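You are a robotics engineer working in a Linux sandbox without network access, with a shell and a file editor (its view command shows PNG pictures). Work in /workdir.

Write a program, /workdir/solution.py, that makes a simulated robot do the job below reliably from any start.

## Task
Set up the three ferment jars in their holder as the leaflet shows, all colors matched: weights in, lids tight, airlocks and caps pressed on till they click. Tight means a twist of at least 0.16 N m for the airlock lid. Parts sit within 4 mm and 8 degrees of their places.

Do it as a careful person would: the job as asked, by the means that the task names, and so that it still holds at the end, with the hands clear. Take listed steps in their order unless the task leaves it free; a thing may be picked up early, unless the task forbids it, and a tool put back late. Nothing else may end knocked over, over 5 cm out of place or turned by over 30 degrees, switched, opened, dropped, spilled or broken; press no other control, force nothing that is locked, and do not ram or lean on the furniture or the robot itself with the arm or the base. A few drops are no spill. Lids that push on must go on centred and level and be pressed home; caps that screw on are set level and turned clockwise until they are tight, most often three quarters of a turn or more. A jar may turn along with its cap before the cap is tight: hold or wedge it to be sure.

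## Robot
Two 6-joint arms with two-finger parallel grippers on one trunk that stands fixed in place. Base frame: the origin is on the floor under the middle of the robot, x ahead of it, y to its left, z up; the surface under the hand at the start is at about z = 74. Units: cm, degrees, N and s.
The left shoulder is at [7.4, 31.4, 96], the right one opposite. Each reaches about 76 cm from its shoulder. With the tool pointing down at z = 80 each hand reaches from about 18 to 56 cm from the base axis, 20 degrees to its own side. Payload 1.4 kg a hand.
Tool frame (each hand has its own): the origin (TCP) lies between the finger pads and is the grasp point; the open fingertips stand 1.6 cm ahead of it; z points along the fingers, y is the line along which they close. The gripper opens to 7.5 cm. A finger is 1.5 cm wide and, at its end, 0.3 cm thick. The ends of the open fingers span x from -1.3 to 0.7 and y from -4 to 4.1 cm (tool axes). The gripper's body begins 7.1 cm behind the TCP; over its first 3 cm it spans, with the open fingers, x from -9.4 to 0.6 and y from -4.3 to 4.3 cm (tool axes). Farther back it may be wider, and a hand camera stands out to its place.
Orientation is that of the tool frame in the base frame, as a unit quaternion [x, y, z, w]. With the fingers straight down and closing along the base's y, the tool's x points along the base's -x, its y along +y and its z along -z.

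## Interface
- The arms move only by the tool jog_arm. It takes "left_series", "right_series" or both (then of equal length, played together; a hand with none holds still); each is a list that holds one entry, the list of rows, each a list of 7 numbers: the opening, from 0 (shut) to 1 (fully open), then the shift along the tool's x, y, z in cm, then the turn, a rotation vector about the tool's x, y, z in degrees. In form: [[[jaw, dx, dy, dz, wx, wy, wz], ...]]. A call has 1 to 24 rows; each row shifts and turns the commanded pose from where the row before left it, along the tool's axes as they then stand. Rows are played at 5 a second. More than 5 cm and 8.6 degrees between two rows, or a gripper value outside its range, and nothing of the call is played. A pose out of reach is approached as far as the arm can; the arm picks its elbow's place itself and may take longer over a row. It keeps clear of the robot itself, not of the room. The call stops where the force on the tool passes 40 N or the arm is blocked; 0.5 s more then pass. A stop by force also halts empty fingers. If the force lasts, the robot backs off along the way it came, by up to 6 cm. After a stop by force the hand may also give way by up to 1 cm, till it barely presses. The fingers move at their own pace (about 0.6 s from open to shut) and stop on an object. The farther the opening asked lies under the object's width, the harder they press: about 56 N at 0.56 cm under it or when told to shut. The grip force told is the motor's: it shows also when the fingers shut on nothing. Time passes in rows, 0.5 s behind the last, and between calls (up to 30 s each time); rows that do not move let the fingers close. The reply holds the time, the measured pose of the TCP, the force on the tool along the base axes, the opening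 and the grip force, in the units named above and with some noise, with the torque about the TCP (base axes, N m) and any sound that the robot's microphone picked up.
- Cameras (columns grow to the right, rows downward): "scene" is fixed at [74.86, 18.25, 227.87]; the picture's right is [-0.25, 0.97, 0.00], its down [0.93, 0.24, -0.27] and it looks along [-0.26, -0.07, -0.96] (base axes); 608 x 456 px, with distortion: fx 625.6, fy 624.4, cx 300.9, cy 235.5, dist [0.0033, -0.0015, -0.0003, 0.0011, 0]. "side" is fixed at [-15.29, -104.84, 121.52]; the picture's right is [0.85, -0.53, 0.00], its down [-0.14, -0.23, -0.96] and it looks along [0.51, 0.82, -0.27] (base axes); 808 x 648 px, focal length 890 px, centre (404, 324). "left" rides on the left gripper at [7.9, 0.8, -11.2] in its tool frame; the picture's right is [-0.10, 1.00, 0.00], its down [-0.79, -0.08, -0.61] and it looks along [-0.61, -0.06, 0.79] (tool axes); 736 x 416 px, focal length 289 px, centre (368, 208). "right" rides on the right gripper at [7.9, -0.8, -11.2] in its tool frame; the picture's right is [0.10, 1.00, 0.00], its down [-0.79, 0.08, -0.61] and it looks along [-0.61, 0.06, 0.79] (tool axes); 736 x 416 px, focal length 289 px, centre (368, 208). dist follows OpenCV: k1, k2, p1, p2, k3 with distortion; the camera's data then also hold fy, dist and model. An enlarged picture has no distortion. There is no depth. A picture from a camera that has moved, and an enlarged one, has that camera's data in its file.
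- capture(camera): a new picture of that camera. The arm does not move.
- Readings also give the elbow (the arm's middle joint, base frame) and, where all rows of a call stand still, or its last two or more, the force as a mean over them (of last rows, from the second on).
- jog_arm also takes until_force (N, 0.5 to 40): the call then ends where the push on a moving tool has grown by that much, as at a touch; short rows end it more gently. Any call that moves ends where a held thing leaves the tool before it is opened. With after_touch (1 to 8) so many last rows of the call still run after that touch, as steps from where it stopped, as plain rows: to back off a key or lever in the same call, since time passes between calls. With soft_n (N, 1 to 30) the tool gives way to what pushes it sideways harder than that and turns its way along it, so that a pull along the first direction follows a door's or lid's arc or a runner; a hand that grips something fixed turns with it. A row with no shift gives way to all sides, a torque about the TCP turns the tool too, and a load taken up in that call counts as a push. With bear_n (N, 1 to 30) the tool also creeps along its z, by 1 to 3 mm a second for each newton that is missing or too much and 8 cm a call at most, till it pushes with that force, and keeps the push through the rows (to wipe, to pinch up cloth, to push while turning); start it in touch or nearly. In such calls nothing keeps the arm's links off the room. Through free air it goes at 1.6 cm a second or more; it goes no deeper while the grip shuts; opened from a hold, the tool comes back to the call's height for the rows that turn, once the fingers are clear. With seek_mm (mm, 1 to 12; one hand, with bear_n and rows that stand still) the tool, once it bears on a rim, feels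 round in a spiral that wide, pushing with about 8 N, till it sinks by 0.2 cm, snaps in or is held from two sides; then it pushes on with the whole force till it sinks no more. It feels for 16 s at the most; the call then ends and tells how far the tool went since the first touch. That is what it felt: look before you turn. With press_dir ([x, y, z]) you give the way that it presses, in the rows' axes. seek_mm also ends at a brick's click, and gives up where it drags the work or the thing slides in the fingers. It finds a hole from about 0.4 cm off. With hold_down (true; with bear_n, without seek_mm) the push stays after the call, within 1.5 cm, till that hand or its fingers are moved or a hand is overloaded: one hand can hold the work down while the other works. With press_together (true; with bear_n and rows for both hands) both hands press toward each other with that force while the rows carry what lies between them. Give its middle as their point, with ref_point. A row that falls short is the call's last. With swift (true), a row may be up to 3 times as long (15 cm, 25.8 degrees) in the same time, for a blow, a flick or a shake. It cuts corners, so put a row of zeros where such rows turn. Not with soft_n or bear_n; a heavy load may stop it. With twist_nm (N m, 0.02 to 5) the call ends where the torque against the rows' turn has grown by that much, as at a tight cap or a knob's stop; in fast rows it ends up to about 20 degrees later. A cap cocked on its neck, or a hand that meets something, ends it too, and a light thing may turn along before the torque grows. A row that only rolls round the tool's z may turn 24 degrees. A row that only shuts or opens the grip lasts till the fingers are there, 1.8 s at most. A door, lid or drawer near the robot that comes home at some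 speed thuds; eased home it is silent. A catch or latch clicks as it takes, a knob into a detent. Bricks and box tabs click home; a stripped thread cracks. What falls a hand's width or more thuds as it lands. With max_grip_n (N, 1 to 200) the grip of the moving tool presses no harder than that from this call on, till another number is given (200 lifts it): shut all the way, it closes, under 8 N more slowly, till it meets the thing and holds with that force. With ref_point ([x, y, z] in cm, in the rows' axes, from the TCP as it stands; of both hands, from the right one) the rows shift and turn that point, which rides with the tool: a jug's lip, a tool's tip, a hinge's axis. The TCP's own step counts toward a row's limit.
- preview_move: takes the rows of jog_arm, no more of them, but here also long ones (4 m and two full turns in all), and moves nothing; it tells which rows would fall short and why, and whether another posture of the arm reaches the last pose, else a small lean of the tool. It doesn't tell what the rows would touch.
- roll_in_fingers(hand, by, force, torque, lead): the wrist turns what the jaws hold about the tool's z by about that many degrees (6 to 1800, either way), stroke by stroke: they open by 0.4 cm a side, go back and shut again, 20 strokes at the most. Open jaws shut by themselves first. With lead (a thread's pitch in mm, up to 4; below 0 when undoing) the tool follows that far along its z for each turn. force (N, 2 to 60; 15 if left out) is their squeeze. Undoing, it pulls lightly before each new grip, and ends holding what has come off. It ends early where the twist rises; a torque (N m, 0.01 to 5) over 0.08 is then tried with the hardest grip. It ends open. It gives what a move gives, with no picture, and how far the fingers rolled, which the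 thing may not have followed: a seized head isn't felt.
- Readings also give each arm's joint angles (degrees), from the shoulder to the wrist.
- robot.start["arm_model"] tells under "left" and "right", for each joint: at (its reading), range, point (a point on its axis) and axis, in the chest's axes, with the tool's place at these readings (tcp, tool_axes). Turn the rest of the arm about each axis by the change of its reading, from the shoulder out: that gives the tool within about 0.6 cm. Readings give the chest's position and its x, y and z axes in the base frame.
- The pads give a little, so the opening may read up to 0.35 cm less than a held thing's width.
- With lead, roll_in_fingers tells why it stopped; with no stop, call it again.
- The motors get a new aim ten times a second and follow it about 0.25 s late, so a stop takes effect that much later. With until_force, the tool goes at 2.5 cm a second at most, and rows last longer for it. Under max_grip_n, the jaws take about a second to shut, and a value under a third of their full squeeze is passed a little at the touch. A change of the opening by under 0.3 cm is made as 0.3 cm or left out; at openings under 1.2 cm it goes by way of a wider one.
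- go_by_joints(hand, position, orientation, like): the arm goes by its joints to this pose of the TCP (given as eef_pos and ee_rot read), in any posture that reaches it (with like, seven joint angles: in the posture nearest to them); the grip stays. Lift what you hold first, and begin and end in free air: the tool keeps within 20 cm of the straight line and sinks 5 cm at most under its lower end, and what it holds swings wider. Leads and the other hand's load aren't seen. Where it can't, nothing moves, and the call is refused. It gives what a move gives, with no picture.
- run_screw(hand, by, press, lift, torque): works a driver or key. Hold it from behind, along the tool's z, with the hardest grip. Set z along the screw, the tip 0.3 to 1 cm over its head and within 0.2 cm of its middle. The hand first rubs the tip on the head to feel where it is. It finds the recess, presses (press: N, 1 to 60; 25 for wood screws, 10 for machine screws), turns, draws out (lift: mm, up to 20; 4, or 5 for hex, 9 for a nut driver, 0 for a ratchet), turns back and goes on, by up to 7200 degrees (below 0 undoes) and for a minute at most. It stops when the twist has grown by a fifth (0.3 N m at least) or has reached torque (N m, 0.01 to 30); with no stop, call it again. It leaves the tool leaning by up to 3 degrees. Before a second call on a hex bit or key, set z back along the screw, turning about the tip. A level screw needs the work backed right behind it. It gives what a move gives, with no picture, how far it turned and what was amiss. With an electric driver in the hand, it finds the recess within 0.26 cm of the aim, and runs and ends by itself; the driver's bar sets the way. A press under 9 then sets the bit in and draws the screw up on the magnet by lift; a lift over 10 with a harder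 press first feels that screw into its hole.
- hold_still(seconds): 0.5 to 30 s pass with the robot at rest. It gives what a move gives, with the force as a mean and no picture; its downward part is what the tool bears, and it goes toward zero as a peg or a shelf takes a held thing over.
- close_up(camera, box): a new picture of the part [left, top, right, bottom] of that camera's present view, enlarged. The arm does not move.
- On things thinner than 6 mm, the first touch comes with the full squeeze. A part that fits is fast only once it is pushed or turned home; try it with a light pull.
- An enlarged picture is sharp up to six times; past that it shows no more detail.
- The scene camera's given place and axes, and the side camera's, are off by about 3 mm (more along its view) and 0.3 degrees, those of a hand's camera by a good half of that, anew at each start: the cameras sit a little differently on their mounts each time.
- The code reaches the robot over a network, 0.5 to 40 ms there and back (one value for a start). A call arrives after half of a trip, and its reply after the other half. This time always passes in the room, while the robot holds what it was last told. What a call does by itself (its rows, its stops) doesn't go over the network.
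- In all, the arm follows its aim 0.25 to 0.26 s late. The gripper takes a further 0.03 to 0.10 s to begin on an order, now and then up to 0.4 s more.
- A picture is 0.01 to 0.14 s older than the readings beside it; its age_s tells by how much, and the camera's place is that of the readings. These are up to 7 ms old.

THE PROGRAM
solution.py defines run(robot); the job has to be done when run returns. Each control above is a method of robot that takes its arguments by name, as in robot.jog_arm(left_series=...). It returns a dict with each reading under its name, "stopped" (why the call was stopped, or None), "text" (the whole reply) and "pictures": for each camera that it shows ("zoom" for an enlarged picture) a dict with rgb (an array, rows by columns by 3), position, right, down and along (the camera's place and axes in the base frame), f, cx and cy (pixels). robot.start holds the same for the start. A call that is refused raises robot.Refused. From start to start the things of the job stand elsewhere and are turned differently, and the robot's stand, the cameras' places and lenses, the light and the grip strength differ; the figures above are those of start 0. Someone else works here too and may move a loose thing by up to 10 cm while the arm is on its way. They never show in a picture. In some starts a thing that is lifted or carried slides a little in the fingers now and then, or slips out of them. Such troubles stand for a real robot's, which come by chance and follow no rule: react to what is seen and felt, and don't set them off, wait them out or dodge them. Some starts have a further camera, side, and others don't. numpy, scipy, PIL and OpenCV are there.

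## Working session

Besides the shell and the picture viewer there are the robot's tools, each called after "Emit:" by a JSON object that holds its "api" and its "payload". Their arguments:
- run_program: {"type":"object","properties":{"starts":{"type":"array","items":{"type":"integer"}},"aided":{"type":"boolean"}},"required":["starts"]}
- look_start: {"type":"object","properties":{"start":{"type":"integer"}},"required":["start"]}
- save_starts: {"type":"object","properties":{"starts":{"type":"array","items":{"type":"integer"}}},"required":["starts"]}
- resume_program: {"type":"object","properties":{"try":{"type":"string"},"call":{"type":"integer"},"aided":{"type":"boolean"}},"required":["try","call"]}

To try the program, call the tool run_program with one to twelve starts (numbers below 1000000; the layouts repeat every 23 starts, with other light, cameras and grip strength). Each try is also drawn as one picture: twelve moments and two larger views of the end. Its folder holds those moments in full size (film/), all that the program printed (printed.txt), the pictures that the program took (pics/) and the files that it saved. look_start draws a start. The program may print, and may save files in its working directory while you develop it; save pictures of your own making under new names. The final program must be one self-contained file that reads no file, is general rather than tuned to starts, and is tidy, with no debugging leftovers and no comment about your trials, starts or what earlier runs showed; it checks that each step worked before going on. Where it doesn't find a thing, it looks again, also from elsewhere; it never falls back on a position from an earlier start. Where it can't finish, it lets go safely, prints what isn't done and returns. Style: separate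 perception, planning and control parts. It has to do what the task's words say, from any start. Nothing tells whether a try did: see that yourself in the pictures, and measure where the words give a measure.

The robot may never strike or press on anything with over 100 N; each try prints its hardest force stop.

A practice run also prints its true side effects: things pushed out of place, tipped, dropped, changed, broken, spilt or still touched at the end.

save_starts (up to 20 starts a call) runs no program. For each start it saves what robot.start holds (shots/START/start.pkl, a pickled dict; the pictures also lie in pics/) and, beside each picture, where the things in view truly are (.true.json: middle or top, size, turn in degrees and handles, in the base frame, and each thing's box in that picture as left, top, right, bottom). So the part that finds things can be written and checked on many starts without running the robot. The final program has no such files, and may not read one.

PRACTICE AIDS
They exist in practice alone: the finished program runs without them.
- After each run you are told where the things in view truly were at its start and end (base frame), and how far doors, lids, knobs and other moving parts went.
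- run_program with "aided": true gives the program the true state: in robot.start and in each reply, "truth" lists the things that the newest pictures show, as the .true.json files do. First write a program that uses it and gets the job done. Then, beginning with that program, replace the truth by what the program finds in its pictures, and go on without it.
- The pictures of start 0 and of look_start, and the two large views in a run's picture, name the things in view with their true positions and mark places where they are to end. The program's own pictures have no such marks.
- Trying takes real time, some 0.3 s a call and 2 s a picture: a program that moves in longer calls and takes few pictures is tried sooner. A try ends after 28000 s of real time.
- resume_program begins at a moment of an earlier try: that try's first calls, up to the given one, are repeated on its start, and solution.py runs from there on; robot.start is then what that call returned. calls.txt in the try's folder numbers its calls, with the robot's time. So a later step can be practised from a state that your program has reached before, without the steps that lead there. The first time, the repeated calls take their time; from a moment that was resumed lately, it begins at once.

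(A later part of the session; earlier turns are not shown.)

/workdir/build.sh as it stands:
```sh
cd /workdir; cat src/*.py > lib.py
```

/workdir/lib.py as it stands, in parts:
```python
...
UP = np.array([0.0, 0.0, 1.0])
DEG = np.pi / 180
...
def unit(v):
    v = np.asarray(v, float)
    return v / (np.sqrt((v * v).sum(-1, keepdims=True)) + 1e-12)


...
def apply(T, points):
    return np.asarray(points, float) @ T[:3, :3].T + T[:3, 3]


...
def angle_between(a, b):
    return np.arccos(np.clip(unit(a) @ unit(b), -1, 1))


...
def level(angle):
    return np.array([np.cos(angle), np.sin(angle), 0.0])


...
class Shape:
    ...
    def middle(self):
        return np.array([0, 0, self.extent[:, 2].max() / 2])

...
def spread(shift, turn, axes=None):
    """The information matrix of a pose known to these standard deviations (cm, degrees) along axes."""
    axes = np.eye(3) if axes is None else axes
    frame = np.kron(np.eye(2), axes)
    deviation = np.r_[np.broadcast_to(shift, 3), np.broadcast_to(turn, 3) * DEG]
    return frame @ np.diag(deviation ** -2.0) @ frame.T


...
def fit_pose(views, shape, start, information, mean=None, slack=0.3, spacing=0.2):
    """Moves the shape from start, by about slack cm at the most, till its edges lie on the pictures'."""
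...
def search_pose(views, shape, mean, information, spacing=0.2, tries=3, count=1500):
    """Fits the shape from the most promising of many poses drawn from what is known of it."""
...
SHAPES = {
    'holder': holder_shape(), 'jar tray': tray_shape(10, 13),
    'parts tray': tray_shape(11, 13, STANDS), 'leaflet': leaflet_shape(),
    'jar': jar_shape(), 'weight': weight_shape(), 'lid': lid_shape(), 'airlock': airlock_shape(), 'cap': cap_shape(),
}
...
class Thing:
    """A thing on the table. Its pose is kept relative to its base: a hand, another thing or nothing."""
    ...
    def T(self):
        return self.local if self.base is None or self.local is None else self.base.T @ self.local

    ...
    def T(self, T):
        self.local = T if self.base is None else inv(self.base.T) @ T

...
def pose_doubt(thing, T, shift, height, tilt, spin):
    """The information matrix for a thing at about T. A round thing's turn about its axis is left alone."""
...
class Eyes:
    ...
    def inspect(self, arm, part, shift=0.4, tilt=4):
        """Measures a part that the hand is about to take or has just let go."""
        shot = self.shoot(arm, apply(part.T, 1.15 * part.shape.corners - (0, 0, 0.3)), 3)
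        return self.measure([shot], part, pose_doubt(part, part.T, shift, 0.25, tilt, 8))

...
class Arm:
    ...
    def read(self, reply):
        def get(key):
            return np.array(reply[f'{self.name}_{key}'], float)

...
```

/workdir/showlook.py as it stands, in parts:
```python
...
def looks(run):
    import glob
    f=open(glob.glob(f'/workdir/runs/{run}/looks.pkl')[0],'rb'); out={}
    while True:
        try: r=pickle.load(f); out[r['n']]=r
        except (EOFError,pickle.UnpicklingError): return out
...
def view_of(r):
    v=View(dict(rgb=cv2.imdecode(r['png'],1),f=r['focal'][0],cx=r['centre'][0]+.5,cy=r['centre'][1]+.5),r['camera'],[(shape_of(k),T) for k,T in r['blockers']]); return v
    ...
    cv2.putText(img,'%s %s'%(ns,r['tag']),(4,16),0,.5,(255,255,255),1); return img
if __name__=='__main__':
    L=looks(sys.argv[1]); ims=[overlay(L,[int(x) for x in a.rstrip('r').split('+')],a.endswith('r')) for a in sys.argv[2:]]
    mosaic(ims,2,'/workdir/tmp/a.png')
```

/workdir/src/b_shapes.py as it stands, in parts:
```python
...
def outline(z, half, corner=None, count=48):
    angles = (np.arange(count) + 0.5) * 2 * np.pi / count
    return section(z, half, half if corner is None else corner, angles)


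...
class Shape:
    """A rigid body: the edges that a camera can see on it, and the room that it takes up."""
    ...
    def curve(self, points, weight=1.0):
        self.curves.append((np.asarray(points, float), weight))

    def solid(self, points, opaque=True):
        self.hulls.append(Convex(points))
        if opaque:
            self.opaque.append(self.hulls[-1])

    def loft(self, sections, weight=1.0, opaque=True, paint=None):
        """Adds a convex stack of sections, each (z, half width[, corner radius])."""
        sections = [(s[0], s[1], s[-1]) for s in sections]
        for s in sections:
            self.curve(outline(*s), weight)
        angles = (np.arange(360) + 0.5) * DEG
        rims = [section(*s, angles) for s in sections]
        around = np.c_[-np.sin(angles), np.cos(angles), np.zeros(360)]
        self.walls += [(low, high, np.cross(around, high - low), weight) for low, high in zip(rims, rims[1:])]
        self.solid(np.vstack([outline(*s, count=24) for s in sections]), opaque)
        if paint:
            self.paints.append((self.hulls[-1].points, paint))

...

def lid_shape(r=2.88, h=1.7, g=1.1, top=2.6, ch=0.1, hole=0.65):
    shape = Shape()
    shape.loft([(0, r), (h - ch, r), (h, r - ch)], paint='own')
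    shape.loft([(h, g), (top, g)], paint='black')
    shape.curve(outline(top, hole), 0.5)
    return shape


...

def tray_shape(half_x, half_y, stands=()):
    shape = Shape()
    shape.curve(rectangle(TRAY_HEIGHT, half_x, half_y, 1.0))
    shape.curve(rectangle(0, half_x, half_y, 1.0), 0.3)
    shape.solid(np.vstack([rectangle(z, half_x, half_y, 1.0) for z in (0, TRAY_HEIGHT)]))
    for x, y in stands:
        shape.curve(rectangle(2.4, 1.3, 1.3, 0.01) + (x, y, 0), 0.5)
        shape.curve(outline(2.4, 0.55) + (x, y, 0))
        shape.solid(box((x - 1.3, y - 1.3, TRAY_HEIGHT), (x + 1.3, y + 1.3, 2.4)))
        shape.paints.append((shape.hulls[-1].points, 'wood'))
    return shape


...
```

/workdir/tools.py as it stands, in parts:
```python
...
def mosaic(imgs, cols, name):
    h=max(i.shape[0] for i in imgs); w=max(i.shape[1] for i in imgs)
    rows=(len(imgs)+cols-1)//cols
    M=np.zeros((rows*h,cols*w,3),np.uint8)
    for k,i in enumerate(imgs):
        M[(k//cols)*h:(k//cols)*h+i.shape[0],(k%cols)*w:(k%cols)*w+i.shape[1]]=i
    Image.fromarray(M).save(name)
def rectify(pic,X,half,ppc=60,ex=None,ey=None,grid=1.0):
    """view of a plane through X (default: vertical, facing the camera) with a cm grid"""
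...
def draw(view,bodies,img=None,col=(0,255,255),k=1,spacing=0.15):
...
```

```bash
cd /workdir && ./L 011_start23 0 999 'watch' | awk '/look/{print $4,$7,$11}!/look/{printf "%s %s %s %s: ",$3,$4,$5,$6}' | tr '\n' '|'; cat > exp_prof.py <<'E'
from showlook import *
def profile(r,half=(3.4,4.2),ppc=70,zc=None):
    v=view_of(r); T=r['T']; sh=SHAPES[r['members'][0][0]]; z=T[:3,2]; zc=sh.middle[2] if zc is None else zc; X=apply(T,(0,0,zc))
    pic=dict(rgb=v.rgb,position=v.eye,right=v.camera[:3,0],down=v.camera[:3,1],along=v.camera[:3,2],f=v.focal[0],cx=v.centre[0],cy=v.centre[1])
    im=rectify(pic,X,half,ppc,unit(np.cross(X-v.eye,z)),-z); im=(255*(im/255)**.75).astype('u1')
    cv2.putText(im,'%d el %.0f zc %.1f'%(r['n'],90-angle_between(v.eye-X,z)/DEG,zc),(4,16),0,.6,(255,255,255),1); return im
if __name__=='__main__':
    L=looks(sys.argv[1]); mosaic([profile(L[int(a.split(':')[0])],zc=float(a.split(':')[1])) for a in sys.argv[2:]],3,'tmp/a.png')
E
```

```text
green jar 20 -50: 3 score surp|green jar 30 45: 4 score surp|green jar 50 -30: 6 score surp|purple jar 20 -50: 8 score surp|purple jar 30 45: 9 score surp|purple jar 55 0: 11 score surp|purple jar 50 -30: 14 score surp|weight 20 -50 : 18 score surp|weight 30 45 : 19 score surp|weight 55 0 : 21 score surp|weight 50 -30 : 24 score surp|green lid 0 0: 25 score surp|green lid 20 -50: 26 score surp|green lid 30 45: 29 score surp|green lid 55 0: 30 score surp|green lid 50 -30: 31 score surp|purple lid 20 -50: 32 score surp|purple lid 30 45: 34 score surp|purple lid 55 0: 36 score surp|purple lid 50 -30: 38 score surp|purple cap 0 0: 40 score surp|purple cap 20 -50: 41 score surp|purple cap 30 45: 44 score surp|orange cap 0 0: 46 score surp|orange cap 20 -50: 49 score surp|orange cap 30 45: 51 score surp|orange cap 55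 0: 53 score surp|orange cap 50 -30: 55 score surp|purple airlock 0 0: 58 score surp|purple airlock 20 -50: 60 score surp|purple airlock 30 45: 63 score surp|purple airlock 55 0: 66 score surp|purple airlock 50 -30: 68 score surp|orange airlock 20 -50: 69 score surp|orange airlock 30 45: 71 score surp|orange airlock 55 0: 72 score surp|orange airlock 50 -30: 73 score surp|
```

```bash
cd /workdir && python3 exp_prof.py 011_start23 72:4 71:4 58:4 30:1 34:1 53:1 21:1 6:8 11:8
```

```text
(no output)
```

View /workdir/tmp/a.png

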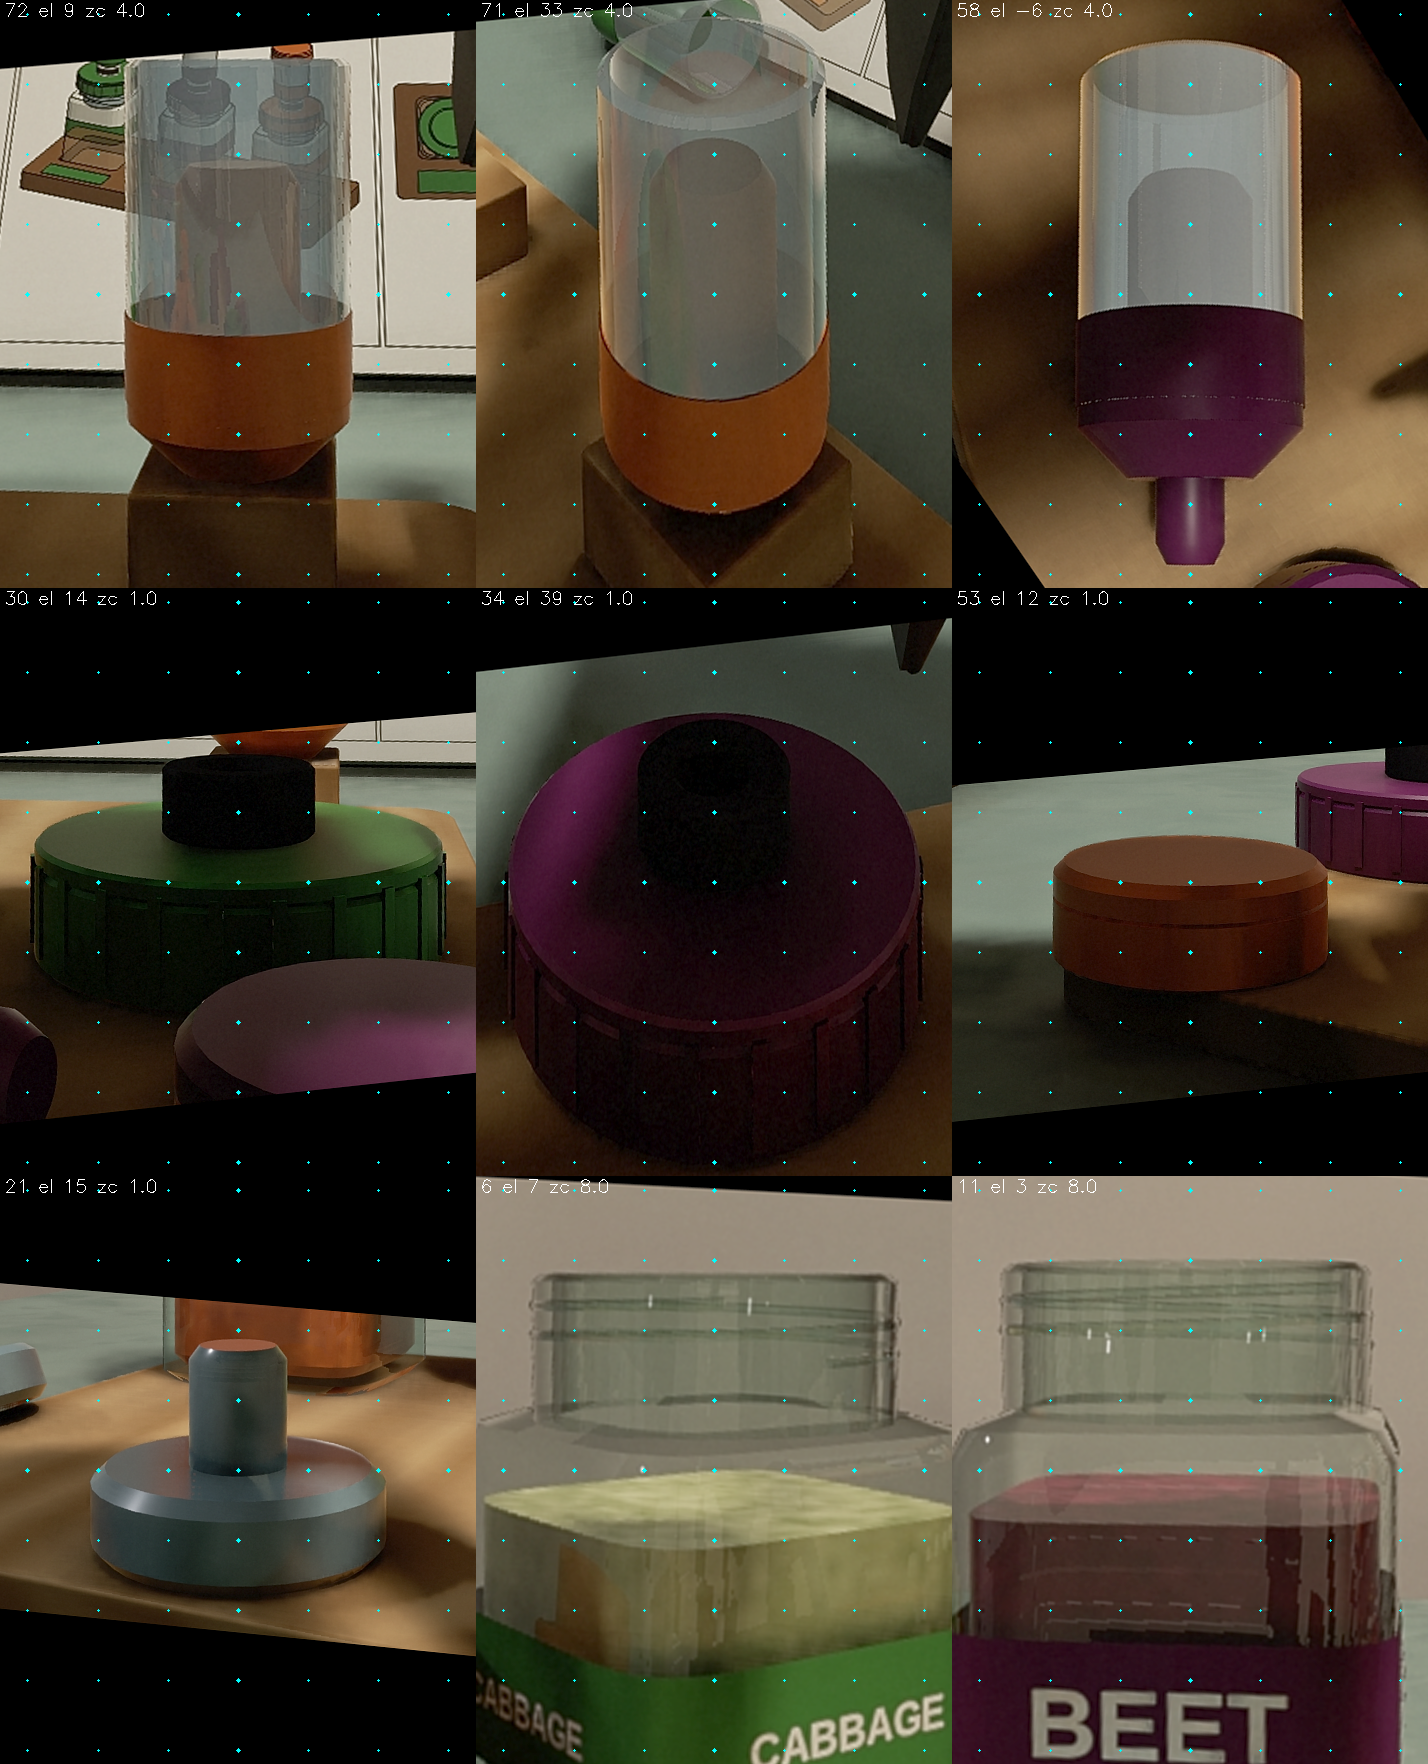

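```bash
cd /workdir && python3 - <<'E'
p='src/b_shapes.py'; s=open(p).read()
a=s.index("def lid_shape"); b=s.index("def tray_shape")
s=s[:a]+'''def lid_shape(r=2.9, h=1.6, g=1.1, top=2.6, ch=0.1, gc=0.1, hole=0.6):
    shape = Shape()
    shape.loft([(0, r), (h - ch, r), (h, r - ch)], paint='own')
    shape.loft([(h, g), (top - gc, g), (top, g - gc)], paint='black', creases=(1, 0.5, 0.5))
    shape.curve(outline(top, hole), 0.3)
    return shape


def cap_shape(r=1.95, h=1.35, ch=0.15, cw=0.15):
    shape = Shape()
    shape.loft([(0, r), (h - ch, r), (h, r - cw)], paint='own')
    return shape


def weight_shape(r=2.1, h=1.2, ch=0.2, lc=0.2, k=0.7, top=2.9, kc=0.2):
    shape = Shape()
    shape.loft([(0, r - lc), (lc, r), (h - ch, r), (h, r - ch)], paint='own')
    shape.loft([(h, k), (top - kc, k), (top, k - kc)], paint='own')
    return shape


def airlock_shape(tip=0.35, taper=0.35, stem=0.5, sl=1.3, sh=0.85, cone=2.1, base=3.6, r=1.62, rt=1.6, top=7.0, bell=0.9, bt=5.6, bc=0.25):
    shape = Shape()
    shape.loft([(base, rt), (top, rt)], 0.7, paint='clear', creases=(0, 0.7))
    shape.loft([(0, tip), (taper, stem), (sl, stem)], paint='own', creases=(1, 0.3, 1))
    shape.loft([(sl, sh), (cone, r), (base, r)], paint='own')
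    return shape


def jar_shape(half=2.93, corner=0.9, b0=4.0, b1=6.0, c0=0.5, c1=7.55, ch=2.62, cc=0.65, sh=8.2, neck=2.6, n0=8.75, inner=2.35, top=10.8, gh=2.9, g0=0.2):
    shape = Shape()
    shape.loft([(b0, half, corner), (b1, half, corner)], 1.5, paint='own')
    shape.loft([(c0, ch, cc), (c1, ch, cc)], 0.8)
    shape.paints.append((np.vstack([outline(z, ch, cc, 16) for z in (b0, c1)]), 'own'))
    shape.loft([(g0, gh, corner), (sh, gh, corner)], 0.4, opaque=False, creases=(0.2, 0.1))
    shape.loft([(n0, neck), (top - 0.1, neck)], 0.7, opaque=False, creases=(0.2, 0.3))
    shape.hulls.pop()
    for k in range(8):
        angles = (k + np.array([0, 0.5, 1])) * np.pi / 4
        shape.solid([r * level(a) + z * UP for r in (inner + 0.1, neck) for a in angles for z in (sh, top)], False)
    shape.curve(outline(top, inner), 0.2)
    return shape


'''+s[b:]
s=s.replace("def loft(self, sections, weight=1.0, opaque=True, paint=None):","def loft(self, sections, weight=1.0, opaque=True, paint=None, creases=None):")
s=s.replace('''        for s in sections:
            self.curve(outline(*s), weight)
''','''        for s, clarity in zip(sections, creases or itertools.repeat(weight)):
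            self.curve(outline(*s), clarity)
''')
s=s.replace('''        """Adds a convex stack of sections, each (z, half width[, corner radius])."""''','''        """Adds a convex stack of sections, each (z, half width[, corner radius]). creases weighs their rims."""''')
open(p,'w').write(s)
E
sh build.sh; cat > exp_tune.py <<'E'
from showlook import *
import inspect, lib
def tune(kind,recs,fixed,sweeps=(0.12,0.06,0.04,0.02,0.02),only=None):
    make=getattr(lib,kind+'_shape'); th={k:v.default for k,v in inspect.signature(make).parameters.items()}
    views=[view_of(r) for r in recs]; Ts=[r['T'] for r in recs]
    for v,r in zip(views,recs): v.blockers=[(s,T) for s,T in v.blockers if np.linalg.norm(T[:3,3]-r['T'][:3,3])<22]
    thing=Thing(kind); sp=.4 if kind=='holder' else .2
    def ev(th,slack=0.04):
        sh=make(**th); F=[fit_pose([v],sh,T,pose_doubt(thing,T,.5,.5,3,5) if kind!='holder' else spread(.5,1),None,slack,sp) for v,T in zip(views,Ts)]
        return np.mean([f.score for f in F]),F
    sh=make(**th); Ts=[search_pose([v],sh,T,pose_doubt(thing,T,.3,.3,2,3) if kind!='holder' else spread(.1,.3),sp,3,800).T for v,T in zip(views,Ts)]
    for d in sweeps:
        best,F=ev(th,.12); Ts=[f.T for f in F]; best,F=ev(th,max(.04,d*.7))
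        for k in th:
            if k in fixed or (only and k not in only): continue
            for sgn in (1,-1):
                moved=False
                while True:
                    t=dict(th); t[k]=round(th[k]+sgn*d,3)
                    try: s,F2=ev(t,max(.04,d*.7))
                    except Exception: break
                    if s>best+3e-4: best,th,moved,F=s,t,True,F2; Ts=[f.T for f in F]
                    else: break
                if moved: break
    print(kind,'%.3f'%best,th); print('  scores',np.array([f.score for f in F]))
    print('  depth shift',np.array([(f.T[:3,3]-r['mean'][:3,3])@unit(f.T[:3,3]-v.eye) for f,r,v in zip(F,recs,views)]))
    mosaic([draw(v,[(make(**th),f.T)],spacing=.07) for v,f in zip(views,F)][:6],2,f'tmp/t_{kind}.png')
if __name__=='__main__':
    L=looks('011_start23'); M=looks('010_start23')
    for kind in sys.argv[1:]:
        recs=[r for r in L.values() if r['tag']=='run' and r['members'][0][0]==kind]
        if kind=='jar': recs+=[M[n] for n in(1,22,33,6,29)]
        if kind=='weight': recs+=[M[n] for n in(34,37,47)]
        if kind=='holder': recs=[r for r in L.values() if r['members'][0][0]==kind and r['score']>.4][:12]
        tune(kind,recs,{'jar':['neck'],'airlock':['rt','bell','bt','bc'],'holder':['pitch']}.get(kind,['r']))
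E
(python3 exp_tune.py lid cap weight holder > tmp/o1 2>&1 &  python3 exp_tune.py airlock jar > tmp/o2 2>&1; wait); cat tmp/o1 tmp/o2
```

```text
/workdir/lib.py:152: RuntimeWarning: invalid value encountered in divide
  tangents = steps[index] / lengths[index, None]
lid 0.717 {'r': 2.9, 'h': 1.58, 'g': 1.1, 'top': 2.6, 'ch': 0.0, 'gc': 0.02, 'hole': 0.0}
  scores [0.73 0.75 0.7  0.78 0.72 0.66 0.69 0.71 0.71]
  depth shift [-0.18  0.09 -0.1   0.57  0.64  0.04 -0.18  0.46  0.49]
cap 0.771 {'r': 1.95, 'h': 1.31, 'ch': 0.15, 'cw': 0.15}
  scores [0.74 0.69 0.75 0.65 0.75 0.81 0.88 0.89]
  depth shift [-0.05  0.2  -0.15 -0.06  0.15 -0.09  0.15  0.29]
weight 0.621 {'r': 2.1, 'h': 1.2, 'ch': 0.2, 'lc': 0.2, 'k': 0.7, 'top': 2.9, 'kc': 0.16}
  scores [0.63 0.62 0.78 0.73 0.53 0.51 0.55]
  depth shift [0.02 0.13 0.08 0.06 0.03 0.07 0.17]
holder 0.678 {'floor': 0.48, 'half': 2.94, 'pitch': 9.6, 'off': 1.2, 'corner': 0.76, 'lab': -3.84, 'lx': 3.14, 'ly': 0.94, 'oc': 0.8}
  scores [0.78 0.71 0.74 0.84 0.76 0.53 0.69 0.48 0.7  0.75 0.81 0.35]
  depth shift [-0.17 -0.47 -0.09 -0.21 -0.13  0.27  0.38 -0.15 -0.25  0.19  0.73 -0.61]
airlock 0.666 {'tip': 0.23, 'taper': 0.29, 'stem': 0.5, 'sl': 1.38, 'sh': 0.91, 'cone': 2.1, 'base': 3.6, 'r': 1.62, 'rt': 1.6, 'top': 7.12, 'bell': 0.9, 'bt': 5.6, 'bc': 0.25}
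  scores [0.66 0.66 0.68 0.66 0.72 0.64 0.67 0.62 0.68]
  depth shift [ 0.1   0.16 -0.05  0.21  0.28  0.19 -0.24  0.24  0.31]
jar 0.595 {'half': 2.93, 'corner': 1.18, 'b0': 3.98, 'b1': 6.0, 'c0': 0.44, 'c1': 7.41, 'ch': 2.66, 'cc': 1.09, 'sh': 8.32, 'neck': 2.6, 'n0': 8.71, 'inner': 2.41, 'top': 10.6, 'gh': 2.92, 'g0': 0.04}
  scores [0.5  0.53 0.63 0.58 0.58 0.68 0.61 0.54 0.58 0.6  0.63 0.69]
  depth shift [-0.02 -0.   -0.16  0.06  0.02  0.11 -0.05 -0.3   0.   -0.1  -0.48 -0.21]
```

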